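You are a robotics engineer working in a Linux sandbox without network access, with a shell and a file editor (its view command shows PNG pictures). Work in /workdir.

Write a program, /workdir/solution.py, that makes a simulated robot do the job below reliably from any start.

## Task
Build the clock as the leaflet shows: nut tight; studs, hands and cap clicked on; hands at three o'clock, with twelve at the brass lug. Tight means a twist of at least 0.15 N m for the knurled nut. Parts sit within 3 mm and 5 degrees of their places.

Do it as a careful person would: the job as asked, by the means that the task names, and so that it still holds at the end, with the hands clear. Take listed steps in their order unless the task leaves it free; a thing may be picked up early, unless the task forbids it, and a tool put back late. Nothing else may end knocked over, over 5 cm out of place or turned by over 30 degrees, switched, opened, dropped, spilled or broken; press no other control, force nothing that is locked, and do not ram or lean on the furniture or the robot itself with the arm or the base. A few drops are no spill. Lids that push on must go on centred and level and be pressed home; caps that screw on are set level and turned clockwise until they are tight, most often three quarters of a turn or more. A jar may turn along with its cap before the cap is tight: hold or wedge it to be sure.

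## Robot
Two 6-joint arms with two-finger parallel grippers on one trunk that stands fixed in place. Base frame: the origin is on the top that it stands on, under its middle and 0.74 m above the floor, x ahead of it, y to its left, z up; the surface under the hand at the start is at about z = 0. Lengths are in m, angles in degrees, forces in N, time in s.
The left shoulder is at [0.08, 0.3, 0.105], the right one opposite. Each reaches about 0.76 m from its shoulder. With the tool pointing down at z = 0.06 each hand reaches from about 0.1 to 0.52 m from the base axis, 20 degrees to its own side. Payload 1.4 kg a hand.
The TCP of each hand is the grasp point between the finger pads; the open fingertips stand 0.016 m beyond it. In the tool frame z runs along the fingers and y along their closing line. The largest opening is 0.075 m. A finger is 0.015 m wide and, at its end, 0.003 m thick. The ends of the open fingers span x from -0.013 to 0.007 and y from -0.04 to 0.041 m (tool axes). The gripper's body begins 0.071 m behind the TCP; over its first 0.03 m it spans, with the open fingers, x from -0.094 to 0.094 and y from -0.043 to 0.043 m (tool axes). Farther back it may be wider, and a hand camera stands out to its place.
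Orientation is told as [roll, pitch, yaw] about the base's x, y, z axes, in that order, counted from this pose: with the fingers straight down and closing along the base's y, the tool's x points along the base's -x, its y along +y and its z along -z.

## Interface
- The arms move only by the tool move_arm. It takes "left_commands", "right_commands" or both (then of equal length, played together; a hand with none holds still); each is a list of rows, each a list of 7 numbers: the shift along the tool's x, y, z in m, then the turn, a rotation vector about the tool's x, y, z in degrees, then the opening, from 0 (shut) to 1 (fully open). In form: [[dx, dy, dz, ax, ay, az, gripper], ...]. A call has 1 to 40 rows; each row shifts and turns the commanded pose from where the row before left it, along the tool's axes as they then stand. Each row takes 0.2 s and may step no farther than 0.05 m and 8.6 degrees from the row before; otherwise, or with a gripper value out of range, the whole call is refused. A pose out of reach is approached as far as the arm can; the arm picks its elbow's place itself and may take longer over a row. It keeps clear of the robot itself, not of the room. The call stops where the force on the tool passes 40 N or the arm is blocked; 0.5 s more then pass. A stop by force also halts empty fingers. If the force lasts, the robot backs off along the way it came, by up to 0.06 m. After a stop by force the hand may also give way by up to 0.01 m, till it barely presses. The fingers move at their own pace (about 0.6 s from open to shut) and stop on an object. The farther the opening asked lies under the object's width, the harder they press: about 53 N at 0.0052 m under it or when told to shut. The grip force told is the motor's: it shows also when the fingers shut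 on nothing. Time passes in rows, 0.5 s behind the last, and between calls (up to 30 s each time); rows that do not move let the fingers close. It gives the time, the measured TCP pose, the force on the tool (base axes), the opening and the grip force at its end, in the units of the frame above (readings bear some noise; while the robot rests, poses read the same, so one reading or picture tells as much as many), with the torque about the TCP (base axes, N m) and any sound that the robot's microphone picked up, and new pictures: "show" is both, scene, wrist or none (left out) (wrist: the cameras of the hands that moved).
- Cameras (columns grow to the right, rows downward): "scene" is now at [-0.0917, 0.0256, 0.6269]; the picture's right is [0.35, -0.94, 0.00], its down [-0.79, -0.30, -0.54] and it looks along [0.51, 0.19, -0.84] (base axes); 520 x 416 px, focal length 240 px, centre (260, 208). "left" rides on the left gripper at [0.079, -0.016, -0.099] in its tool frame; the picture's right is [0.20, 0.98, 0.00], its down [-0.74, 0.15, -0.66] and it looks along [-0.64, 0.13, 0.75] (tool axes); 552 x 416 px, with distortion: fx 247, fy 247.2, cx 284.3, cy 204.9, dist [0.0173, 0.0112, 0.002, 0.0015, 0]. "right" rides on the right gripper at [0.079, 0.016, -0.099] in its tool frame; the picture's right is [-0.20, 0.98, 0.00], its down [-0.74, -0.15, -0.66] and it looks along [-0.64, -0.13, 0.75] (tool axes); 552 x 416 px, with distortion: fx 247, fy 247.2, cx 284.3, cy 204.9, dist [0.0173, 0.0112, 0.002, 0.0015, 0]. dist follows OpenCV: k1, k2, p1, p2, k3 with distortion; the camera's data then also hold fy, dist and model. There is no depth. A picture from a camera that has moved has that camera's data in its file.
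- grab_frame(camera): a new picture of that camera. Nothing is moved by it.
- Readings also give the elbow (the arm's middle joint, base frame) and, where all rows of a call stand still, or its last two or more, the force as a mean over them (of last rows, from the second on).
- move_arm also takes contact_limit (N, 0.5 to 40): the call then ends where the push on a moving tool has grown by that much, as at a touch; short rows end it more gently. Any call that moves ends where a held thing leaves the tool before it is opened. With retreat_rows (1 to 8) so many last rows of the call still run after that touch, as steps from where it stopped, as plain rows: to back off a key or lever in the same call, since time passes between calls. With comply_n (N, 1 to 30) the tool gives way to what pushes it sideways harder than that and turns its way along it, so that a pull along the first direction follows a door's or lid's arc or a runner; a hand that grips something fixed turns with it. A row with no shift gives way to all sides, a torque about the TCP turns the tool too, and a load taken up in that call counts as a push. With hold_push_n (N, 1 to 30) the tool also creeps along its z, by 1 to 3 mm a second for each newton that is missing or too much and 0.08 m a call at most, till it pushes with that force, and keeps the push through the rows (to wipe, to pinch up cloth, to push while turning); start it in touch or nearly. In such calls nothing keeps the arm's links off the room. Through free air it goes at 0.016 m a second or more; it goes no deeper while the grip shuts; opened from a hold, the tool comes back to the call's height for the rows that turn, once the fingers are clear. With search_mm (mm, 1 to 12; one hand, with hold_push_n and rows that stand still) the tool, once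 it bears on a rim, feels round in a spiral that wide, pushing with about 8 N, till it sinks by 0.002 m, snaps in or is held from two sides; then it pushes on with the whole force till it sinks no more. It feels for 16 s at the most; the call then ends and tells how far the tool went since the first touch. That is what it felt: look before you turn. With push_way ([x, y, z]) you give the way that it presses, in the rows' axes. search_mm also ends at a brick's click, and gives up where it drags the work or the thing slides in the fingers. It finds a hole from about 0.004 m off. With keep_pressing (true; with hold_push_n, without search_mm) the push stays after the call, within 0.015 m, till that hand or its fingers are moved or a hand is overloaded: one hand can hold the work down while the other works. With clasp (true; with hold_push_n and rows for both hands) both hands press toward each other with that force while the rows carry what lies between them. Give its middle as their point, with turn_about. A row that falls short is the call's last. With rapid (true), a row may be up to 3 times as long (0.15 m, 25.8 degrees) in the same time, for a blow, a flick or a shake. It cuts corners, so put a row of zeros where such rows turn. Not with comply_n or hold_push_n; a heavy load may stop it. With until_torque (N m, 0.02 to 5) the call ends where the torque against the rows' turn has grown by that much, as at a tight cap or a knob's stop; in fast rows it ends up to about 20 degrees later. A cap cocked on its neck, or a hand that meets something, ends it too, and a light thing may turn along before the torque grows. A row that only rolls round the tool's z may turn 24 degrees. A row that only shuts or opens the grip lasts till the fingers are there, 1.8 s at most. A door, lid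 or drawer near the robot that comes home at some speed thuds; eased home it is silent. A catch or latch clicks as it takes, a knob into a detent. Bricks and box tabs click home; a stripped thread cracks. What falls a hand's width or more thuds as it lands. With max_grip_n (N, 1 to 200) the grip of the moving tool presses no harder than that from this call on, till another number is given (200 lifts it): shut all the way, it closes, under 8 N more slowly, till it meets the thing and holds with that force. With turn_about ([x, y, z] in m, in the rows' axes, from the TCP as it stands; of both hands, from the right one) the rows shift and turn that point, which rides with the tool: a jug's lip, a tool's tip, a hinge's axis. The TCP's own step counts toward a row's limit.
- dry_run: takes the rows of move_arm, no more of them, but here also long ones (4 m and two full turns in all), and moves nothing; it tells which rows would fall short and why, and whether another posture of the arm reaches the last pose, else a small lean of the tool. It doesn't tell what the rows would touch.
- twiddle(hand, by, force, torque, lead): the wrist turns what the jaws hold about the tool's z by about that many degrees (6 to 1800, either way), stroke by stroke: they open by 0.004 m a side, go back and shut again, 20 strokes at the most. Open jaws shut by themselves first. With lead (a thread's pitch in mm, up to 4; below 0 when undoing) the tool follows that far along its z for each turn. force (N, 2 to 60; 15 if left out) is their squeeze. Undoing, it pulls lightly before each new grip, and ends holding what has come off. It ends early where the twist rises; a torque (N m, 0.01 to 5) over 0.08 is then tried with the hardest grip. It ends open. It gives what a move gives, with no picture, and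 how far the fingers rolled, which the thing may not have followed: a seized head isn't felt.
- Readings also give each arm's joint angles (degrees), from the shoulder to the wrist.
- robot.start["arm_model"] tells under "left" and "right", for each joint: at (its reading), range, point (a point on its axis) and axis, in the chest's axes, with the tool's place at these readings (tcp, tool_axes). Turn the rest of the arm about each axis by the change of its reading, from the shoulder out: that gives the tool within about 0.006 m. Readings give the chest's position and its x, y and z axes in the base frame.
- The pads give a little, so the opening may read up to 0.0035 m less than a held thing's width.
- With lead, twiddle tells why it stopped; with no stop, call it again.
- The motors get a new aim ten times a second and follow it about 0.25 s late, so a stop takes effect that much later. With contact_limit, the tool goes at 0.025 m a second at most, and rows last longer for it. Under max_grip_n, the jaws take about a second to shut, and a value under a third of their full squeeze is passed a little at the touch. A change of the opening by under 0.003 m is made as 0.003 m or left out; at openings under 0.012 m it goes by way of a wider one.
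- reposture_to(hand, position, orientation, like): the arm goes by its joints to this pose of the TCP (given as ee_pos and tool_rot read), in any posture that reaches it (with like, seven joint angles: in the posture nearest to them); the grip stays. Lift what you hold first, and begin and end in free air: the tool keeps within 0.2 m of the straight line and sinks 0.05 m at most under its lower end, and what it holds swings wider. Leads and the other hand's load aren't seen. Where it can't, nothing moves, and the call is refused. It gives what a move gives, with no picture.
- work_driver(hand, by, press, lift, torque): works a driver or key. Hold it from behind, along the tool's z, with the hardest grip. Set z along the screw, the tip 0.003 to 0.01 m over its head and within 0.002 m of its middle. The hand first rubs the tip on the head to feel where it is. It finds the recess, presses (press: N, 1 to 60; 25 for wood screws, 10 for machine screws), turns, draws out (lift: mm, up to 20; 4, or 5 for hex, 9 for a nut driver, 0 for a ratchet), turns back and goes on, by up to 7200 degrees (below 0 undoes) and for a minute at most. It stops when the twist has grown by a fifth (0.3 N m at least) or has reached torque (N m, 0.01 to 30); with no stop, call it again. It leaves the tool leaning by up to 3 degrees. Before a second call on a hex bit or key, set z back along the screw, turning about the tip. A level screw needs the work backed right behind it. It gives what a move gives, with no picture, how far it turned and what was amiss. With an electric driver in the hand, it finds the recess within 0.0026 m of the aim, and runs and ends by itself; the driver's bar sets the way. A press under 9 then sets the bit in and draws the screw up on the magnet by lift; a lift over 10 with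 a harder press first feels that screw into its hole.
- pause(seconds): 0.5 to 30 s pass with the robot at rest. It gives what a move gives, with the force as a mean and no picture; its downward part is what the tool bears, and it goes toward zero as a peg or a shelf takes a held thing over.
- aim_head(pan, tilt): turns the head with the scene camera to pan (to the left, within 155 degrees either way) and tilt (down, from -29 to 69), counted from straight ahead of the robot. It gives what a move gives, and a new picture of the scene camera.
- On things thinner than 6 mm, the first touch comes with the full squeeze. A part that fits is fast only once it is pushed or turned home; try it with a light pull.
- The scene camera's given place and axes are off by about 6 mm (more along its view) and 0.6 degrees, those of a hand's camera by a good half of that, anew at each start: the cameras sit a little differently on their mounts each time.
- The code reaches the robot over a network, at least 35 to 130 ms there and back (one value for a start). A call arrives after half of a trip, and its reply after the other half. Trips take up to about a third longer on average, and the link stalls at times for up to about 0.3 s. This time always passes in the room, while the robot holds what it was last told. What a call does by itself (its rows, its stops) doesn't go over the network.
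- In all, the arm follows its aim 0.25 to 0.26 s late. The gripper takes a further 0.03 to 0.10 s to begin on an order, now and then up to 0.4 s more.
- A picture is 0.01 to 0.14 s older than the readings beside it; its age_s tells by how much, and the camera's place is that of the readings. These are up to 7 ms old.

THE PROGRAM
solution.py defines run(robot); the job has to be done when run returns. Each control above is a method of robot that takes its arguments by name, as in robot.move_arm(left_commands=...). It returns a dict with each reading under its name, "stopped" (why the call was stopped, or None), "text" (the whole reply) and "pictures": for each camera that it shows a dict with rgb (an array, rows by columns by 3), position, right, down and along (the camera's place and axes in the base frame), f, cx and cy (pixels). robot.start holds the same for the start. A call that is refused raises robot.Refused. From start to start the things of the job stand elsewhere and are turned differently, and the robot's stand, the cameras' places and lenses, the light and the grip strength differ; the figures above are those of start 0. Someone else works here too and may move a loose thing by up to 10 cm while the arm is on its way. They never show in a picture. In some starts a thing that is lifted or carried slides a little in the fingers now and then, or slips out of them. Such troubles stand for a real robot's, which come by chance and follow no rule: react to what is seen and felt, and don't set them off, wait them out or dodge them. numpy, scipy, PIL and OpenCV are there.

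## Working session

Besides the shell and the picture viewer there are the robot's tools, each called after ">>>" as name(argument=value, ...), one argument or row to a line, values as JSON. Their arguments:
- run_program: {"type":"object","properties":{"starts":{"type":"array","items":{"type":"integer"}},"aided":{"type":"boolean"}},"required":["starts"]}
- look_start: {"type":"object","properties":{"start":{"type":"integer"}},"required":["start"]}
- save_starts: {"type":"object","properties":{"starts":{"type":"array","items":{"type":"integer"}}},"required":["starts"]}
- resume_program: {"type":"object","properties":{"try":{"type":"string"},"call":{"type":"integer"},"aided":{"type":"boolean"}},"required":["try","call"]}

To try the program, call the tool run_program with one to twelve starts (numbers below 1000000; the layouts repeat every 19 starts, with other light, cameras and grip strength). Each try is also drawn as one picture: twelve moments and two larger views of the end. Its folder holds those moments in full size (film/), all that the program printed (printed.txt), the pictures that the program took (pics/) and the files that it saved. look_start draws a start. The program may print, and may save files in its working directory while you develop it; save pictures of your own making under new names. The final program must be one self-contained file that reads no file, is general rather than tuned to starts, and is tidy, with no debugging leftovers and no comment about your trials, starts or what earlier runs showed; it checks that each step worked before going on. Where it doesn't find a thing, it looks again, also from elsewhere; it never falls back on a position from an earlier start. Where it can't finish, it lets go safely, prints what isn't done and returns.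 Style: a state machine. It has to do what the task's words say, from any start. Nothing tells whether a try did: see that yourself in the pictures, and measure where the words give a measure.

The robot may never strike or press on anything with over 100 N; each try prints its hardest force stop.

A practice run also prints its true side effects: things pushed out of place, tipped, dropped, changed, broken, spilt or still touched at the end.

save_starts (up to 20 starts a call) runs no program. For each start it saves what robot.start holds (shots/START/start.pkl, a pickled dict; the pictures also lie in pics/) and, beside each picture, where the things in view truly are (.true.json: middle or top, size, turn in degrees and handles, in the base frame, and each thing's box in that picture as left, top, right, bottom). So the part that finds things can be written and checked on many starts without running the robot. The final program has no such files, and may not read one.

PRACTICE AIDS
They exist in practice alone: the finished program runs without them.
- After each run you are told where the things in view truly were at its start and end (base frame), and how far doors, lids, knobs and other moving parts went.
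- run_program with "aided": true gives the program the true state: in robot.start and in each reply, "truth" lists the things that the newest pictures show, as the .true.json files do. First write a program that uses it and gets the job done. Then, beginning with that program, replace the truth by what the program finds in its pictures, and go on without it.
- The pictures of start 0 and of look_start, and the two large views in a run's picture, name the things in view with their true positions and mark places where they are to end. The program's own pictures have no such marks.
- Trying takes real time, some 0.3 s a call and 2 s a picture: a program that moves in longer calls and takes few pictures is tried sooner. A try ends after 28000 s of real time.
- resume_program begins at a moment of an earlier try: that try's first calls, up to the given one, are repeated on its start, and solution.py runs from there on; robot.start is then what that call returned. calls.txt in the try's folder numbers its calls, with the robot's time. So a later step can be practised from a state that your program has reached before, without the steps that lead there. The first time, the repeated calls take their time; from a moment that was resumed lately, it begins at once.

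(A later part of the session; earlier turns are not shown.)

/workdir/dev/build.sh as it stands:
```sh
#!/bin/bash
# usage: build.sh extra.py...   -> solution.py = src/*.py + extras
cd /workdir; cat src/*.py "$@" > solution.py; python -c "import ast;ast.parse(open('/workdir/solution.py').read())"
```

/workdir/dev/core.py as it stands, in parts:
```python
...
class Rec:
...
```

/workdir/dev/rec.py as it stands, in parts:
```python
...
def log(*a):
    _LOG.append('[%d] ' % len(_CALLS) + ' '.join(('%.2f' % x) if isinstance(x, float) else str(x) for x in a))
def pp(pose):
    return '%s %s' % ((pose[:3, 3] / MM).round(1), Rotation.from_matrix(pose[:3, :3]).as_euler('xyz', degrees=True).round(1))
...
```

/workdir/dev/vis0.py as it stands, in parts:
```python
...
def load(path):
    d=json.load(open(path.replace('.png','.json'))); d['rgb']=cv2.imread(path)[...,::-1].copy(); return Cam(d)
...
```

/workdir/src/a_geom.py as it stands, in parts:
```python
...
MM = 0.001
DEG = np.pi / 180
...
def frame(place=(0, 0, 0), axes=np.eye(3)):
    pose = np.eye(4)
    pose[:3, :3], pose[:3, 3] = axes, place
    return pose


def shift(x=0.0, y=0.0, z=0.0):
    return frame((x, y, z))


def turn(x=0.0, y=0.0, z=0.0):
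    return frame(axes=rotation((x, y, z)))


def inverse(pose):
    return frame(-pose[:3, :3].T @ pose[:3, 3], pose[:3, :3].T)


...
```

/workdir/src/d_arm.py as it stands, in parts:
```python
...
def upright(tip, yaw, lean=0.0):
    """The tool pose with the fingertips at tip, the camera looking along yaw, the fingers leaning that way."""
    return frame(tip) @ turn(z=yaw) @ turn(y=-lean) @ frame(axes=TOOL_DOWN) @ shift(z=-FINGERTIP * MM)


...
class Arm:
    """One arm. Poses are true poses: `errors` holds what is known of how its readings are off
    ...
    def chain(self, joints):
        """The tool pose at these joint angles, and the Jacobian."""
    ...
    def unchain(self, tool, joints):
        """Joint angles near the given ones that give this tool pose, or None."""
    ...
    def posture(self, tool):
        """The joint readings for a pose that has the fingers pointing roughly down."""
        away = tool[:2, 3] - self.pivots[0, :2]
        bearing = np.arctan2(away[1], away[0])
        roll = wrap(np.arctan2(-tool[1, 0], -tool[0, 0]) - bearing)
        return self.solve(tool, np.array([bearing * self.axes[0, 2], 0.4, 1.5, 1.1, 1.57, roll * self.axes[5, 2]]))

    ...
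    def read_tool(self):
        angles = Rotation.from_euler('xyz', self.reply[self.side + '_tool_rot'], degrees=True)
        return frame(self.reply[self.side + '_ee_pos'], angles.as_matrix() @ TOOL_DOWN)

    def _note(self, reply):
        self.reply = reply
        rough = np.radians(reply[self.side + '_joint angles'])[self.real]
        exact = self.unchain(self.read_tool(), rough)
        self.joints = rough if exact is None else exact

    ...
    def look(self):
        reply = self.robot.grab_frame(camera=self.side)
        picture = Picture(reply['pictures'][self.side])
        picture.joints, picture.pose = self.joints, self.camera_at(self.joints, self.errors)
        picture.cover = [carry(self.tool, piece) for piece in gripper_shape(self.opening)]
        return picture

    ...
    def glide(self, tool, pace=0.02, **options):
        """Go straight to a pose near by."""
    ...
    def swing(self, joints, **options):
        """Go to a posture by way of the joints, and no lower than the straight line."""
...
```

View /workdir/pics/a.png

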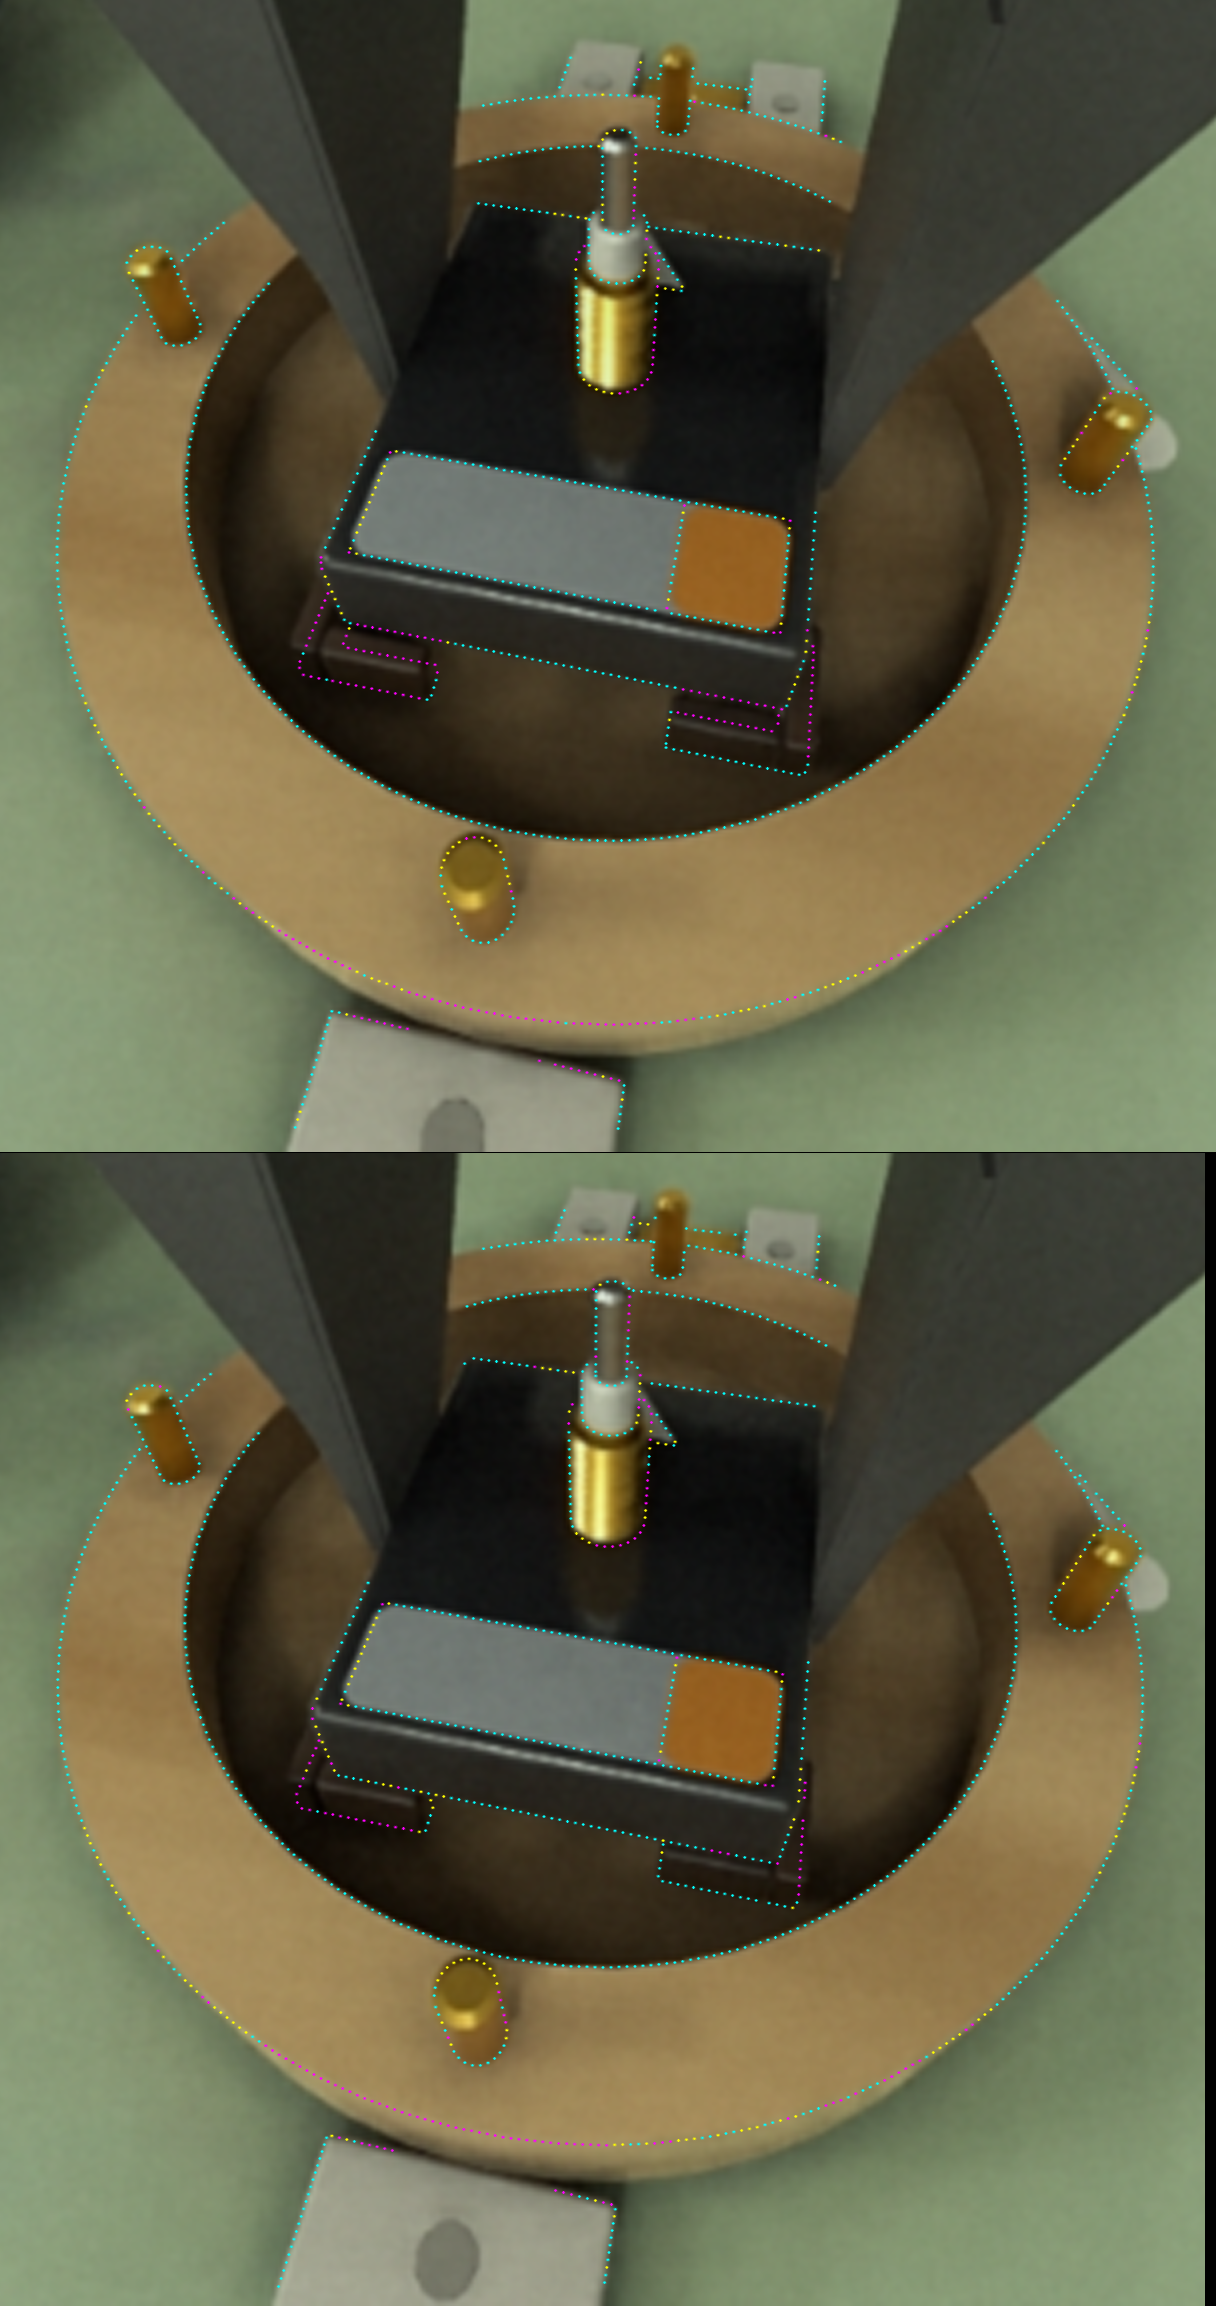

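```bash
cd /workdir/dev; cat > t10.py <<'E'
from core import *
np.set_printoptions(precision=2)
for run in ('007_start11','007_start15'):
    r=Rec(run); print(run)
    for m in r.moves:
        if m['side']!='left' or not m['ok'] or m['aim'] is None: continue
        if m['call']>(67 if run[-1]=='1' else 80): break
        print(m['call'],'moved',((m['joints']-m['before'])/DEG),'lag',((m['aim']-m['joints'])/DEG), (m['joints']/DEG).round())
E
python t10.py
```

```text
007_start11
3 moved [27.78 -6.22  8.51 -2.99  0.01 -0.52] lag [ 0.29 -0.33  0.19 -0.16  0.1   0.05] [28. 20. 84. 77. 90. -0.]
5 moved [ -3.4  -10.25  16.76  -9.43  -0.9   67.12] lag [-0.08 -0.28  0.15 -0.12 -0.11  0.01] [ 25.   9. 101.  67.  89.  67.]
7 moved [   7.65   -0.3     0.32   -0.02   -0.13 -129.81] lag [ 0.12  0.01 -0.08 -0.03  0.06 -0.05] [ 32.   9. 101.  67.  89. -63.]
9 moved [-3.79  3.83 -0.14 -3.53 -0.08 64.84] lag [-0.2   0.13 -0.1  -0.29 -0.01  0.35] [ 29.  13. 101.  64.  89.   2.]
11 moved [ -0.07   3.2  -11.09   7.49   0.03   0.23] lag [-0.13  0.45 -0.35  0.05 -0.07  0.16] [29. 16. 90. 71. 89.  2.]
13 moved [-28.23   9.64 -14.57   8.48   0.98  -2.12] lag [ 0.05  0.07  0.24 -0.03  0.05  0.22] [ 0. 26. 75. 80. 90.  0.]
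41 moved [ 64.34 -20.83  33.95 -16.55  -0.98 -71.29] lag [ 0.2   0.1  -0.13  0.04 -0.07  0.22] [ 65.   5. 109.  63.  89. -71.]
43 moved [-5.36  4.66 -5.37  0.87  0.03 74.37] lag [-0.12  0.14 -0.12 -0.17 -0.1   0.16] [ 59.   9. 104.  64.  89.   3.]
45 moved [-5.47 -4.67  5.31 -0.73  0.16 74.36] lag [-0.21 -0.11  0.17 -0.12 -0.26  0.24] [ 54.   5. 109.  63.  89.  78.]
47 moved [  10.06    1.59   -1.94    0.24   -0.2  -131.01] lag [ 0.22  0.29 -0.1  -0.14 -0.06 -0.06] [ 64.   6. 107.  63.  89. -53.]
49 moved [  1.35   6.5    6.2  -12.7    0.07  -1.45] lag [ 0.03  0.17  0.44 -0.57 -0.13 -0.26] [ 65.  13. 114.  51.  89. -55.]
50 moved [-0.   -0.05  0.87 -0.87 -0.09 -0.2 ] lag [ 0.07  0.4   0.02 -0.28 -0.17 -0.32] [ 65.  13. 114.  50.  89. -55.]
51 moved [ 0.13  0.06 -0.03  0.04  0.07 -0.17] lag [-0.02  0.56 -0.37 -0.03 -0.28 -0.21] [ 65.  13. 114.  50.  89. -55.]
52 moved [-0.03  0.26 -0.33  0.07 -0.   -0.03] lag [-0.09  0.46 -0.43  0.16 -0.39 -0.07] [ 65.  13. 114.  50.  89. -55.]
53 moved [-0.21 -0.06 -0.26  0.26 -0.44  0.  ] lag [ 0.05  0.43 -0.23  0.09 -0.06  0.07] [ 65.  13. 114.  50.  88. -55.]
55 moved [ 0.14  0.27 -0.34  0.35  0.06  0.13] lag [-0.09  0.16  0.11 -0.25 -0.12 -0.06] [ 65.  13. 114.  51.  88. -55.]
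57 moved [-0.25 -3.26 -7.31 11.02 -0.07 -0.07] lag [ 0.25 -0.16 -0.46  0.17  0.07  0.07] [ 65.  10. 106.  62.  88. -55.]
59 moved [ 0.   -0.53 -2.62  3.65  0.02 -0.11] lag [-0.   -0.21 -0.53  0.23 -0.01  0.11] [ 65.  10. 104.  65.  88. -55.]
60 moved [-39.54   5.7   -7.79   0.7    0.4   82.42] lag [-0.1   0.14 -0.23  0.11 -0.25  0.15] [25. 15. 96. 66. 89. 27.]
61 moved [-0.04  0.91  3.87 -5.01 -0.   -0.04] lag [-0.06  0.19  0.21 -0.16 -0.25  0.19] [ 25.  16. 100.  61.  89.  27.]
62 moved [-0.02  0.9   2.65 -3.46 -0.04  0.08] lag [-0.03  0.19  0.14 -0.17 -0.21  0.11] [ 25.  17. 102.  57.  89.  27.]
63 moved [-0.08  0.42  0.01 -0.21 -0.23  0.03] lag [ 0.01 -0.05  0.27 -0.14 -0.18  0.2 ] [ 25.  18. 102.  57.  89.  27.]
64 moved [ 0.03 -0.07  0.06  0.15  0.04  0.03] lag [ 0.03 -0.22  0.34 -0.25 -0.21  0.25] [ 25.  17. 102.  57.  89.  27.]
65 moved [-0.06 -0.06  0.17 -0.28 -0.14 -0.16] lag [ 0.1  -0.32  0.25 -0.08 -0.09  0.46] [ 25.  17. 103.  57.  88.  27.]
66 moved [ 0.1  -0.14  0.15 -0.11  0.3   0.49] lag [ 0.07 -0.28  0.    0.21 -0.27  0.18] [ 25.  17. 103.  57.  89.  28.]
67 moved [-0.15  0.1   1.2  -1.78 -0.34 -0.55] lag [ 0.12  1.5   1.74 -2.68  0.16  0.26] [ 25.  17. 104.  55.  88.  27.]
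007_start15
3 moved [ 33.05 -15.98  18.16  -3.18   0.2    0.05] lag [-0.02 -0.19  0.33 -0.44  0.   -0.34] [33. 10. 96. 74. 90.  0.]
5 moved [ -2.68 -10.7   15.02  -8.65   0.02  66.47] lag [-0.2  -0.05  0.03 -0.16 -0.05 -0.04] [ 31.  -1. 111.  66.  90.  67.]
7 moved [   9.2    -0.11   -0.1    -0.27   -0.08 -129.97] lag [ 0.12  0.22  0.06 -0.13  0.09 -0.15] [ 40.  -1. 111.  66.  90. -63.]
9 moved [-4.39  3.87  0.71 -4.46  0.06 64.33] lag [-0.21  0.11  0.02 -0.26 -0.04 -0.09] [ 36.   3. 112.  61.  90.   1.]
11 moved [ -0.16   3.13 -10.31   6.97  -0.    -0.06] lag [-0.18  0.34 -0.23 -0.04 -0.06 -0.19] [ 35.   6. 101.  68.  90.   1.]
13 moved [-34.8   19.28 -22.94   9.46   0.01  -0.8 ] lag [-0.21  0.44 -0.42  0.04 -0.2   0.01] [ 1. 25. 78. 77. 90.  0.]
38 moved [ 82.73 -44.92  51.42 -12.1    0.22 -66.22] lag [-0.79 -0.34  0.21 -0.02 -0.28 -0.85] [ 83. -20. 130.  65.  90. -66.]
40 moved [-9.75  4.05 -2.64 -1.32 -0.14 69.59] lag [-0.66  0.15 -0.26 -0.13 -0.15 -0.06] [ 74. -16. 127.  64.  90.   4.]
42 moved [-8.53 -5.69  3.4   1.86  0.22 71.51] lag [-0.78  0.08  0.23 -0.12 -0.37 -0.23] [ 65. -21. 131.  66.  90.  75.]
44 moved [  15.21    4.09   -2.21   -1.18   -0.19 -115.55] lag [-0.35 -0.07 -0.16 -0.27 -0.18 -0.55] [ 80. -17. 128.  65.  90. -40.]
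46 moved [  1.88   5.74   9.62 -15.79   0.02   1.6 ] lag [-0.21  0.37 -0.14 -0.31 -0.2  -0.14] [ 82. -11. 138.  49.  90. -39.]
47 moved [ 0.05  0.24 -0.01 -0.23  0.    0.05] lag [-0.47  0.51 -0.27 -0.38 -0.4  -0.32] [ 82. -11. 138.  49.  90. -39.]
48 moved [-0.26  0.39 -0.01 -0.2  -0.39 -0.25] lag [-0.48  0.26 -0.39 -0.26 -0.21 -0.25] [ 82. -11. 138.  49.  90. -39.]
49 moved [-0.33  0.02 -0.07  0.05 -0.02 -0.33] lag [-0.16 -0.02 -0.44 -0.19  0.    0.14] [ 82. -11. 138.  49.  90. -39.]
50 moved [ 0.65 -0.09 -0.02 -0.07  0.42  0.65] lag [-0.49 -0.2  -0.46 -0.06 -0.2  -0.12] [ 82. -11. 138.  48.  90. -39.]
52 moved [-0.18 -0.33 -0.07  0.04 -0.02  0.14] lag [-0.32  0.13 -0.4  -0.09 -0.18 -0.26] [ 82. -11. 138.  49.  90. -39.]
54 moved [ 0.06 -4.11 -8.49 12.96  0.04  0.05] lag [-0.06  0.38 -0.6  -0.14 -0.04 -0.05] [ 82. -15. 129.  61.  90. -38.]
56 moved [ 0.16 -0.9  -2.7   3.88 -0.04 -0.15] lag [-0.16  0.3  -0.47 -0.11  0.04  0.15] [ 82. -16. 127.  65.  90. -39.]
57 moved [-50.92  20.53 -18.95  -1.74   0.56  68.73] lag [-0.2   0.42 -0.26 -0.27 -0.42  0.37] [ 31.   4. 108.  64.  91.  30.]
58 moved [ 0.    1.01  4.22 -5.64 -0.08  0.29] lag [-0.2   0.52 -0.03 -0.2  -0.33  0.09] [ 31.   5. 112.  58.  91.  30.]
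59 moved [ 0.06  0.99  3.05 -3.99  0.09  0.06] lag [-0.26  0.54 -0.43  0.12 -0.42  0.03] [ 31.   6. 115.  54.  91.  30.]
60 moved [-0.07  0.46 -0.17  0.15 -0.26 -0.04] lag [-0.45  0.63 -0.68  0.1  -0.59  0.11] [ 31.   7. 115.  54.  90.  30.]
61 moved [-0.28 -0.06 -0.25 -0.06 -0.23  0.11] lag [-0.37  0.77 -0.68  0.14 -0.52  0.07] [ 31.   7. 115.  54.  90.  31.]
62 moved [-0.15  0.49 -0.23  0.06 -0.08 -0.14] lag [-0.14  0.42 -0.44  0.12 -0.38  0.17] [ 31.   7. 114.  54.  90.  30.]
63 moved [ 0.23 -0.04  0.03  0.15  0.04  0.13] lag [-0.14  0.11 -0.23 -0.04 -0.28  0.14] [ 31.   7. 114.  54.  90.  31.]
64 moved [ 0.13  0.79  3.7  -5.    0.32  0.1 ] lag [-0.13  0.66 -0.17 -0.24 -0.22 -0.14] [ 31.   8. 118.  49.  90.  31.]
66 moved [ 0.44 -1.9  -2.15  4.59 -0.06  0.36] lag [-0.16  0.08 -0.52  0.15 -0.16 -0.09] [ 32.   6. 116.  54.  90.  31.]
67 moved [-0.11 -0.06 -0.42  0.11 -0.02 -0.02] lag [-0.2   0.23 -0.62  0.19 -0.3  -0.15] [ 32.   6. 116.  54.  90.  31.]
68 moved [-0.15  1.31  3.25 -4.7  -0.05 -0.15] lag [ 0.1   0.6  -0.03 -0.36 -0.09  0.08] [ 32.   7. 119.  49.  90.  31.]
70 moved [ 0.21 -1.23 -3.04  4.68  0.11  0.03] lag [-0.32  0.42 -0.72  0.11 -0.2  -0.15] [ 32.   6. 116.  54.  90.  31.]
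71 moved [-0.23  0.18 -0.83  0.02 -0.11 -0.25] lag [-0.41  0.66 -0.61  0.19 -0.29 -0.04] [ 31.   6. 115.  54.  90.  31.]
72 moved [-0.11 -0.02  0.03  0.02 -0.12  0.2 ] lag [-0.39  0.92 -0.53  0.26 -0.26 -0.14] [ 31.   6. 115.  54.  90.  31.]
73 moved [0.04 0.28 0.02 0.11 0.11 0.06] lag [-0.42  0.9  -0.47  0.21 -0.34 -0.29] [ 31.   6. 115.  54.  90.  31.]
74 moved [ 0.02  1.21  3.4  -4.75 -0.04 -0.08] lag [-0.05  0.54 -0.02 -0.39 -0.04 -0.07] [ 31.   8. 118.  49.  90.  31.]
76 moved [-0.34 -0.49 -3.68  4.67  0.03 -0.32] lag [-0.11 -0.02 -0.47  0.13 -0.07 -0.15] [ 31.   7. 115.  54.  90.  30.]
77 moved [-0.11 -0.1  -0.46  0.2  -0.03 -0.12] lag [-0.12  0.07 -0.49  0.05 -0.11 -0.18] [ 31.   7. 114.  54.  90.  30.]
78 moved [ 0.1   1.18  3.48 -4.88  0.01 -0.01] lag [-0.1   0.66 -0.19 -0.25 -0.05 -0.02] [ 31.   8. 118.  49.  90.  30.]
80 moved [-0.19 -1.01 -3.    4.37  0.01 -0.17] lag [-0.12  0.27 -0.91  0.49 -0.06 -0.04] [ 31.   7. 115.  54.  90.  30.]
```

```bash
cd /workdir; cat > dev/x2.py <<'E'
def run(robot):
    L = Arm(robot, 'left')
    def lag(tag):
        log(tag, (L.read_tool()[:3, 3] - L.aim[:3, 3]) / MM, (L.unchain(L.aim, L.joints) - L.joints) / DEG, L.reply['left_force'], L.reply['time_s'])
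    t = upright((0.30, 0.15, 0.08), 0)
    L.swing(L.posture(t)); lag('arrive')
    for i in range(6): L.run([], rest=1); lag('still')
    for i in range(3): L.reply = robot.pause(seconds=1); L._note(L.reply); lag('pause')
    base = L.aim
    for ax in range(3):
        for s in list(range(1, 9)) + list(range(7, -1, -1)):
            L.run([frame(np.eye(3)[ax] * s * 0.75 * MM) @ base], rest=0); log('ramp', ax, s * 0.75, (L.read_tool()[:3, 3] - base[:3, 3]) / MM, (L.unchain(L.aim, L.joints) - L.joints) / DEG)
    q0 = L.unchain(base, L.joints)
    for amp in (1.0, 0.6):
        for k in range(6):
            L.run([frame(np.random.randn(3) * 0.005) @ base])
            aims = []
            for a in (1, 1, -0.7, -0.7, 0.5, 0.5, -0.35, -0.35, 0.2, 0.2, 0):
                aims.append(L.chain(q0 + amp * a * DEG * np.array([1, 1, -1, 1, 1, 1]))[0])
            L.run(aims); lag('dither %.1f' % amp)
    for k in range(8):
        L.run([frame(np.random.randn(3) * 0.005) @ base])
        L.run([L.chain(q0 + a * DEG * np.array([1, 1, -1, 1, 1, 1]))[0] for a in (1.5, 1.5, 1.5, 0.8, 0.4, 0.2, 0)]); lag('oneway')
    for k in range(6):
        L.run([shift(z=0.015) @ base]); lag('up'); L.glide(base, pace=0.003); lag('down')
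E
dev/build.sh dev/xcommon.py dev/x2.py dev/rec.py
```

```text
(no output)
```

>>> run_program(
  starts=[11],
)

```text
start 11: the program ran to its end; ended at 138 s after 110 calls; force stops 0; side effects: none; picture: runs/008_start11/film.png
truly, at the start (base frame, m): clock movement middle [0.5, 0.004, 0.027], turned 25.0 degrees; poured clock face middle [0.387, 0.367, 0.034], turned -99.0 degrees; washer middle [0.354, -0.009, 0.018], turned -71.0 degrees; hour hand middle [0.318, -0.029, 0.019], turned -71.0 degrees; minute hand middle [0.308, -0.12, 0.019], turned 19.0 degrees; centre cap middle [0.393, -0.122, 0.021], turned -71.0 degrees; drying puck middle [0.387, 0.367, 0.015], turned -119.0 degrees; clock case middle [0.357, 0.15, 0.021], turned -90.0 degrees; long frame rail middle [0.332, 0.505, 0.011], turned 0.0 degrees; peg board middle [0.318, -0.085, 0.01], turned -71.0 degrees; short frame rail middle [0.332, 0.554, 0.011], turned 0.0 degrees; long frame rail middle [0.332, 0.603, 0.011], turned 0.0 degrees; clock leaflet middle [0.67, 0.08, 0.133], turned -93.0 degrees; short frame rail middle [0.332, 0.652, 0.011], turned 0.0 degrees
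truly, at the end (base frame, m): clock movement middle [0.5, 0.004, 0.027], turned 25.0 degrees; poured clock face middle [0.387, 0.367, 0.034], turned -99.0 degrees; washer middle [0.354, -0.009, 0.018], turned -71.0 degrees; hour hand middle [0.318, -0.029, 0.019], turned -71.0 degrees; minute hand middle [0.308, -0.12, 0.019], turned 19.0 degrees; centre cap middle [0.393, -0.122, 0.021], turned -71.0 degrees; clock case middle [0.357, 0.15, 0.021], turned -90.0 degrees; drying puck middle [0.387, 0.367, 0.015], turned -119.0 degrees; peg board middle [0.318, -0.085, 0.01], turned -71.0 degrees; long frame rail middle [0.332, 0.505, 0.011], turned 0.0 degrees; clock leaflet middle [0.67, 0.08, 0.133], turned -93.0 degrees; short frame rail middle [0.332, 0.554, 0.011], turned 0.0 degrees
```

```bash
cd /workdir; cat runs/008_start11/log.txt
```

```text
[1] arrive [ 0.19  0.7  -0.5 ] [ 0.26 -0.48  0.36 -0.41  0.28  0.36] [1.0, -0.4, 0.7] 2.80
[2] still [ 0.09  0.7  -0.5 ] [ 0.25 -0.46  0.34 -0.41  0.28  0.35] [0.8, -0.4, 0.2] 3.60
[3] still [ 0.09  0.7  -0.6 ] [ 0.25 -0.47  0.32 -0.38  0.28  0.35] [0.5, -0.3, -0.1] 4.30
[4] still [ 0.09  0.7  -0.6 ] [ 0.25 -0.47  0.32 -0.38  0.28  0.35] [-0.1, 0.1, -0.9] 5.10
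[5] still [ 0.09  0.7  -0.6 ] [ 0.25 -0.47  0.32 -0.38  0.28  0.35] [1.1, 0.7, 0.4] 5.90
[6] still [ 0.09  0.7  -0.6 ] [ 0.25 -0.47  0.32 -0.38  0.28  0.35] [0.9, -0.2, 0.1] 6.60
[7] still [ 0.09  0.7  -0.6 ] [ 0.25 -0.47  0.32 -0.38  0.28  0.35] [0.6, -1.3, 0.3] 7.40
[8] pause [-0.01  0.7  -0.6 ] [ 0.24 -0.45  0.29 -0.38  0.28  0.34] [0.1, 0.4, 0.9] 9.00
[9] pause [-0.01  0.7  -0.6 ] [ 0.24 -0.45  0.29 -0.38  0.28  0.34] [0.2, 0.0, 0.7] 10.50
[10] pause [-0.01  0.7  -0.6 ] [ 0.24 -0.45  0.29 -0.38  0.28  0.34] [0.7, 0.1, 1.1] 12.10
[11] ramp 0 0.75 [-0.01  0.7  -0.6 ] [ 0.18 -0.3   0.12 -0.35  0.28  0.28]
[12] ramp 0 1.50 [ 0.59  0.7  -0.7 ] [ 0.14 -0.19 -0.02 -0.24  0.23  0.24]
[13] ramp 0 2.25 [ 0.49  0.5  -0.8 ] [ 0.04 -0.05 -0.21 -0.18  0.23  0.14]
[14] ramp 0 3.00 [1.69 0.   0.3 ] [-0.    0.04 -0.04 -0.23  0.23  0.1 ]
[15] ramp 0 3.75 [ 2.79 -0.1   0.7 ] [-0.    0.07  0.04 -0.24  0.18 -0.  ]
[16] ramp 0 4.50 [ 3.79 -0.1   1.1 ] [ 0.02  0.03  0.18 -0.34  0.18  0.02]
[17] ramp 0 5.25 [ 3.79 -0.3   0.7 ] [-0.07  0.14 -0.05 -0.23  0.18 -0.07]
[18] ramp 0 6.00 [ 4.79 -0.6   1.1 ] [-0.1   0.07  0.13 -0.33  0.18 -0.1 ]
[19] ramp 0 5.25 [ 4.49 -1.    0.8 ] [-0.09 -0.03  0.18 -0.24  0.27  0.01]
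[20] ramp 0 4.50 [ 4.19 -0.7   0.6 ] [-0.03 -0.21  0.34 -0.35  0.23  0.07]
[21] ramp 0 3.75 [ 3.79 -0.6   0.3 ] [ 0.04 -0.36  0.43 -0.39  0.27  0.14]
[22] ramp 0 3.00 [ 2.59 -0.8  -0.3 ] [-0.09 -0.36  0.29 -0.29  0.18  0.11]
[23] ramp 0 2.25 [ 2.69 -0.5  -0.4 ] [ 0.06 -0.57  0.51 -0.39  0.23  0.17]
[24] ramp 0 1.50 [ 1.49  0.2  -1.  ] [ 0.13 -0.43  0.2  -0.22  0.23  0.33]
[25] ramp 0 0.75 [ 1.29  0.   -0.9 ] [ 0.14 -0.55  0.38 -0.27  0.23  0.34]
[26] ramp 0 0.00 [ 0.69 -0.6  -0.5 ] [ 0.04 -0.55  0.48 -0.28  0.18  0.24]
[27] ramp 1 0.75 [-0.01 -0.3  -0.9 ] [-0.07 -0.56  0.37 -0.26  0.23  0.13]
[28] ramp 1 1.50 [-0.01  0.2  -0.8 ] [-0.1  -0.57  0.41 -0.29  0.23  0.  ]
[29] ramp 1 2.25 [ 0.09  0.5  -0.6 ] [-0.19 -0.55  0.45 -0.26  0.19 -0.08]
[30] ramp 1 3.00 [-0.01  1.8  -0.7 ] [-0.1  -0.47  0.33 -0.22  0.18 -0.09]
[31] ramp 1 3.75 [-0.21  2.3  -0.6 ] [-0.15 -0.45  0.33 -0.24  0.18 -0.15]
[32] ramp 1 4.50 [-0.21  2.2  -0.6 ] [-0.29 -0.53  0.43 -0.25  0.18 -0.29]
[33] ramp 1 5.25 [ 0.39  3.   -0.6 ] [-0.23 -0.64  0.56 -0.28  0.18 -0.23]
[34] ramp 1 6.00 [ 0.59  4.6  -0.2 ] [-0.04 -0.55  0.54 -0.3   0.27 -0.03]
[35] ramp 1 5.25 [ 0.19  4.5  -0.1 ] [-0.01 -0.45  0.44 -0.35  0.18 -0.01]
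[36] ramp 1 4.50 [-0.01  3.6  -0.5 ] [-0.04 -0.32  0.21 -0.12  0.22  0.06]
[37] ramp 1 3.75 [-0.41  3.5  -0.4 ] [ 0.01 -0.3   0.19 -0.25  0.18  0.11]
[38] ramp 1 3.00 [-0.61  3.1  -0.4 ] [ 0.05 -0.22  0.1  -0.24  0.18  0.15]
[39] ramp 1 2.25 [-0.61  3.1  -0.4 ] [ 0.17 -0.15  0.01 -0.22  0.18  0.27]
[40] ramp 1 1.50 [-0.21  2.2  -0.5 ] [ 0.2  -0.12 -0.03 -0.08  0.23  0.3 ]
[41] ramp 1 0.75 [-1.41  0.7  -0.6 ] [-0.01 -0.06 -0.14 -0.11  0.27  0.19]
[42] ramp 1 0.00 [-1.31  0.9  -0.5 ] [ 0.15  0.02 -0.21 -0.12  0.27  0.35]
[43] ramp 2 0.75 [-0.71  0.5   0.6 ] [ 0.09  0.04 -0.12 -0.05  0.18  0.29]
[44] ramp 2 1.50 [-0.51  0.7   1.6 ] [ 0.19 -0.04  0.01 -0.2   0.23  0.19]
[45] ramp 2 2.25 [-0.71  0.1   1.8 ] [ 0.04  0.   -0.14  0.01  0.18  0.14]
[46] ramp 2 3.00 [-0.21  0.4   2.6 ] [ 0.13 -0.06 -0.05 -0.02  0.18  0.23]
[47] ramp 2 3.75 [-1.01  0.3   3.2 ] [ 0.07 -0.   -0.18 -0.04  0.23  0.17]
[48] ramp 2 4.50 [-0.71  0.4   3.7 ] [ 0.11 -0.05 -0.17  0.    0.23  0.21]
[49] ramp 2 5.25 [-0.31  0.5   4.7 ] [ 0.14 -0.03 -0.12  0.02  0.18  0.24]
[50] ramp 2 6.00 [-0.51 -0.3   6.1 ] [-0.01 -0.06  0.06 -0.13  0.18  0.09]
[51] ramp 2 5.25 [0.19 0.1  5.7 ] [ 0.11 -0.15  0.25 -0.23  0.18  0.21]
[52] ramp 2 4.50 [ 0.19 -0.1   5.7 ] [ 0.13 -0.11  0.37 -0.35  0.27  0.23]
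[53] ramp 2 3.75 [ 0.39 -0.5   5.  ] [ 0.06 -0.11  0.39 -0.29  0.22  0.16]
[54] ramp 2 3.00 [ 0.19 -0.7   4.3 ] [ 0.01 -0.09  0.38 -0.29  0.22  0.11]
[55] ramp 2 2.25 [ 0.59 -0.7   4.2 ] [ 0.04 -0.15  0.61 -0.45  0.22  0.14]
[56] ramp 2 1.50 [-0.41 -0.5   2.7 ] [ 0.02 -0.03  0.28 -0.33  0.27  0.12]
[57] ramp 2 0.75 [ 0.09 -0.5   2.2 ] [ 0.03 -0.04  0.36 -0.32  0.22  0.13]
[58] ramp 2 0.00 [-0.11  0.2   1.6 ] [ 0.15 -0.01  0.34 -0.42  0.27  0.25]
[60] dither 1.0 [-0.91  0.7  -0.5 ] [ 0.06 -0.06 -0.1  -0.16  0.05  0.06] [0.7, -0.2, -0.4] 52.80
[62] dither 1.0 [-0.21  0.6  -0.5 ] [-0.1   0.03 -0.14  0.05 -0.31  0.  ] [0.9, 0.2, -0.1] 56.80
[64] dither 1.0 [-0.51  0.2   0.8 ] [ 0.06  0.2  -0.06 -0.05  0.18  0.26] [0.0, -1.2, -0.1] 60.70
[66] dither 1.0 [-0.31 -0.3   0.8 ] [-0.06  0.16  0.   -0.03  0.04  0.04] [-0.1, 0.1, 0.3] 64.60
[68] dither 1.0 [-0.51 -0.1   0.3 ] [ 0.02  0.07 -0.04 -0.03  0.22  0.32] [0.2, -0.2, -0.8] 68.60
[70] dither 1.0 [-1.41  0.4   0.3 ] [ 0.02  0.18 -0.18 -0.13  0.18  0.22] [-0.9, -0.1, -0.2] 72.50
[72] dither 0.6 [-0.81  0.    0.1 ] [-0.03  0.19 -0.21  0.06  0.09  0.07] [-0.5, 0.1, -0.1] 76.40
[74] dither 0.6 [-1.01  0.3   0.1 ] [-0.16  0.12 -0.12 -0.09 -0.18  0.14] [-0.3, 0.9, -0.1] 80.40
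[76] dither 0.6 [-0.81  0.8   0.3 ] [ 0.11  0.08 -0.06 -0.2   0.09  0.11] [-0.6, 0.5, -0.6] 84.30
[78] dither 0.6 [-0.81  1.    0.3 ] [ 0.09 -0.04  0.07 -0.34  0.05  0.29] [-0.7, -0.1, -0.7] 88.20
[80] dither 0.6 [-0.91  0.7   0.4 ] [-0.08  0.36 -0.3   0.07 -0.18  0.12] [0.4, 1.4, -0.5] 92.20
[82] dither 0.6 [-0.61  0.6   0.5 ] [-0.01 -0.07  0.16 -0.36 -0.08  0.09] [-0.5, -0.1, -0.4] 96.10
[84] oneway [-0.21  0.4   0.8 ] [-0.03 -0.19  0.37 -0.5  -0.17 -0.13] [0.3, -0.7, -0.2] 99.20
[86] oneway [-0.11 -0.1  -0.1 ] [-0.19 -0.46  0.48 -0.52 -0.3  -0.09] [1.7, -0.6, 0.3] 102.30
[88] oneway [-0.71  0.    0.3 ] [-0.15 -0.25  0.31 -0.47 -0.13  0.05] [0.7, -0.2, 0.9] 105.50
[90] oneway [ 0.39  0.   -0.5 ] [-0.06 -0.38  0.31 -0.25 -0.17 -0.06] [1.0, -0.6, 0.4] 108.60
[92] oneway [-0.71  0.6  -0.2 ] [-0.14 -0.19  0.14 -0.37 -0.35 -0.14] [0.2, -0.9, 0.3] 111.70
[94] oneway [-0.51  0.7  -0.2 ] [-0.01 -0.32  0.26 -0.44 -0.08  0.29] [0.8, 0.4, 0.8] 114.90
[96] oneway [-0.21  0.   -0.4 ] [-0.07 -0.43  0.36 -0.42 -0.08  0.03] [1.9, -0.2, 0.7] 118.00
[98] oneway [-0.61 -0.4  -0.3 ] [-0.24 -0.47  0.43 -0.55 -0.25 -0.24] [0.1, -0.7, 0.5] 121.10
[99] up [-0.71  0.8  -2.  ] [-0.06 -0.35 -0.11 -0.13 -0.25 -0.06] [-1.3, 0.6, -2.1] 122.10
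[100] down [-0.21  0.1   0.6 ] [-0.01  0.06  0.07 -0.13 -0.    0.09] [-0.1, 0.5, -0.7] 123.80
[101] up [-0.41  0.6  -0.9 ] [ 0.03 -0.21 -0.   -0.14 -0.04  0.13] [-0.2, 0.7, -0.6] 124.80
[102] down [0.09 0.5  1.  ] [ 0.08  0.05  0.17 -0.22 -0.    0.17] [-0.5, -0.1, 0.7] 126.60
[103] up [-0.41  0.7  -1.9 ] [ 0.05 -0.22 -0.23  0.08 -0.04  0.15] [0.4, -0.6, -0.6] 127.50
[104] down [0.29 0.4  0.7 ] [ 0.05  0.07  0.09 -0.08 -0.05  0.15] [0.2, -1.0, 0.5] 129.30
[105] up [-0.51  0.9  -1.8 ] [ 0.07 -0.17 -0.25  0.07 -0.04  0.17] [-0.9, 0.7, -0.1] 130.30
[106] down [-0.11  0.6   0.9 ] [ 0.07  0.09  0.09 -0.19 -0.    0.17] [-0.2, -0.1, 0.5] 132.10
[107] up [-0.51  1.2  -2.2 ] [ 0.12 -0.15 -0.37  0.16 -0.04  0.22] [-1.0, 0.2, -1.2] 133.00
[108] down [-0.51  1.    0.9 ] [ 0.08  0.09  0.08 -0.31 -0.04  0.18] [1.1, -0.2, -0.4] 134.80
[109] up [-0.81  0.8  -1.6 ] [ 0.02 -0.13 -0.26  0.03 -0.04  0.22] [-0.1, 0.1, 0.0] 135.70
[110] down [0.59 0.4  1.6 ] [ 0.1   0.16  0.2  -0.15 -0.    0.2 ] [0.1, -0.2, 0.7] 137.50
```

```bash
cd /workdir; cat dev/build.sh; sed -n 55,64p runs/007_start11/calls.txt | cut -c1-200; cat > dev/x3.py <<'E'
def run(robot):
    class Fake: start = pickle.load(open('/workdir/shots/11/start.pkl', 'rb'))
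    L = Arm(Fake, 'left'); L.robot = robot
    L.errors = np.array([0.02,0.33,0.39,1.95,1.25,-2.47,-0.05,0.14,-0.11,1.49,2.15,1.24,-0.06,0.24,0.06]) * np.r_[[DEG] * 6, [MM] * 6, [DEG] * 3]
    d = pickle.load(open('/workdir/runs/007_start11/rec.pkl', 'rb')); mv = {m['call']: m for m in d['moves']}
    g = inverse(mv[57]['tool']) @ [f for f in d['fits'] if f['call'] == 58][0]['fit'][0]
    L.joints = mv[61]['joints']; L._note(robot.start); L.aim = L.chain(mv[61]['aim'])[0]; L.grip = 0.0
    seat = shift(0.3377, 0.1488, 0.010)
    for dx, dy, a in ((0, 0, 0), (2, 0, 0), (-2, 2, 0), (0, -3, 0), (1, 1, 1.5), (-1, 1, -2), (0, 0, 3)):
        t = shift(z=0.012) @ seat @ shift(dx * MM, dy * MM) @ turn(z=a * DEG) @ inverse(g); L.glide(shift(z=0.005) @ t); L.glide(t)
        before = pp(inverse(seat) @ L.tool @ g); t0 = L.reply['time_s']
        L.run([], rest=3, hold_push_n=8, search_mm=5)
        log(dx, dy, a, before, '->', pp(inverse(seat) @ L.tool @ g), L.reply['left_force'], L.reply['time_s'] - t0)
        L.glide(shift(z=0.018) @ L.tool)
    L.look()
E
dev/build.sh dev/xcommon.py dev/x3.py dev/rec.py
```

```text
#!/bin/bash
# usage: build.sh extra.py...   -> solution.py = src/*.py + extras
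cd /workdir; cat src/*.py "$@" > solution.py; python -c "import ast;ast.parse(open('/workdir/solution.py').read())"
55 99.8 s move_arm
56 99.8 s grab_frame
57 101.2 s move_arm
58 101.3 s grab_frame
59 102.3 s move_arm
60 107.7 s move_arm
61 109.0 s move_arm
62 110.0 s move_arm
63 111.0 s move_arm
64 111.9 s move_arm
```

>>> resume_program(
  try="007_start11",
  call=61,
  aided=true,
)

```text
start 11: the program ran to its end; ended at 235 s after 29 calls; force stops 0; side effects: clock works is still touched; picture: runs/009_start11/film.png
truly, at the start (base frame, m): clock movement middle [0.5, 0.004, 0.027], turned 25.0 degrees; poured clock face middle [0.387, 0.367, 0.034], turned -99.0 degrees; washer middle [0.354, -0.009, 0.018], turned -71.0 degrees; hour hand middle [0.318, -0.029, 0.019], turned -71.0 degrees; minute hand middle [0.308, -0.12, 0.019], turned 19.0 degrees; centre cap middle [0.393, -0.122, 0.021], turned -71.0 degrees; drying puck middle [0.387, 0.367, 0.015], turned -119.0 degrees; clock case middle [0.357, 0.15, 0.021], turned -90.0 degrees; long frame rail middle [0.332, 0.505, 0.011], turned 0.0 degrees; peg board middle [0.318, -0.085, 0.01], turned -71.0 degrees; short frame rail middle [0.332, 0.554, 0.011], turned 0.0 degrees; long frame rail middle [0.332, 0.603, 0.011], turned 0.0 degrees; clock leaflet middle [0.67, 0.08, 0.133], turned -93.0 degrees; short frame rail middle [0.332, 0.652, 0.011], turned 0.0 degrees
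truly, at the end (base frame, m): clock movement middle [0.326, 0.163, 0.05], turned -88.0 degrees; poured clock face middle [0.387, 0.367, 0.034], turned -99.0 degrees; washer middle [0.354, -0.009, 0.018], turned -71.0 degrees; hour hand middle [0.318, -0.029, 0.019], turned -71.0 degrees; minute hand middle [0.308, -0.12, 0.019], turned 19.0 degrees; centre cap middle [0.393, -0.122, 0.021], turned -71.0 degrees; clock case middle [0.356, 0.152, 0.021], turned -91.0 degrees; drying puck middle [0.387, 0.367, 0.015], turned -119.0 degrees; peg board middle [0.318, -0.085, 0.01], turned -71.0 degrees; long frame rail middle [0.332, 0.505, 0.011], turned 0.0 degrees; clock leaflet middle [0.67, 0.08, 0.133], turned -93.0 degrees; short frame rail middle [0.332, 0.554, 0.011], turned 0.0 degrees; long frame rail middle [0.332, 0.603, 0.011], turned 0.0 degrees
```

```bash
cd /workdir; cat runs/009_start11/log.txt
```

```text
[3]   ~ move_arm the left tool went since the first touch: [0.0001, 0.0005, -0.0089] | stopped in row 3 (left hand): it sank and bears again, or is held from two sides; the commanded pose is now the measured one
[3] 0 0 0 [ 1.2  0.3 13.6] [ 0.1 -0.3 -0.2] -> [ 1.   0.6 -1.4] [-0.   0.2  0.1] [0.1, -1.7, 0.1] 3.30
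[7]   ~ move_arm the left tool went since the first touch: [-0.0003, 0.0009, -0.0021]
[7] 2 0 0 [ 2.7  0.1 11.4] [-0.1 -0.1  0.2] -> [4.5 0.6 4.7] [-1.3 -5.3 -0.4] [1.9, -1.7, 7.5] 17.40
[11]   ~ move_arm the left tool went since the first touch: [-0.0007, 0.0005, 0.0002]
[11] -2 2 0 [-10.7   6.5   7.1] [0.8 2.7 0.2] -> [-11.2   7.6   7.2] [-1.2  1.3  0.6] [0.6, -3.0, 9.1] 16.80
[15]   ~ move_arm the left tool went since the first touch: [0.0006, -0.0002, -0.0005]
[15] 0 -3 0 [-18.2  11.1  10.4] [ 1.9  4.8 -0.3] -> [-16.2  12.9  10.3] [1.6 2.1 0.4] [1.9, -3.5, 9.1] 16.70
[19]   ~ move_arm the left tool went since the first touch: [-0.0002, 0.0041, 0.0013]
[19] 1 1 1.50 [-10.9  14.6   9.1] [2.7 2.5 0.9] -> [-10.5  19.5  10.1] [0.5 2.4 2. ] [1.3, -1.0, 8.2] 16.80
[23]   ~ move_arm the left tool went since the first touch: [0.0047, 0.0057, 0.0009]
[23] -1 1 -2 [ 1.4 11.5  6.5] [ 2.1 -0.  -2.3] -> [ 6.3 17.5  6.8] [ 0.5  0.2 -2.6] [-3.7, 1.9, 7.6] 16.70
[27]   ~ move_arm the left tool went since the first touch: [0.0012, -0.0016, -0.0008]
[27] 0 0 3 [9.1 3.2 7. ] [ 0.8 -1.1  3.3] -> [11.4  4.1  6.3] [-2.7 -5.4  2.9] [1.3, -2.4, 8.6] 16.80
```

```bash
cd /workdir; python - <<'E'
import cv2,numpy as np,glob
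fs=sorted(glob.glob('runs/007_start11/film/*.png')); ims=[cv2.imread(f) for f in fs]; print(ims[0].shape)
cv2.imwrite('pics/a.png',np.vstack([np.hstack([ims[2],ims[3]]),np.hstack([ims[5],ims[7]])]))
E
```

```text
(400, 640, 3)
```

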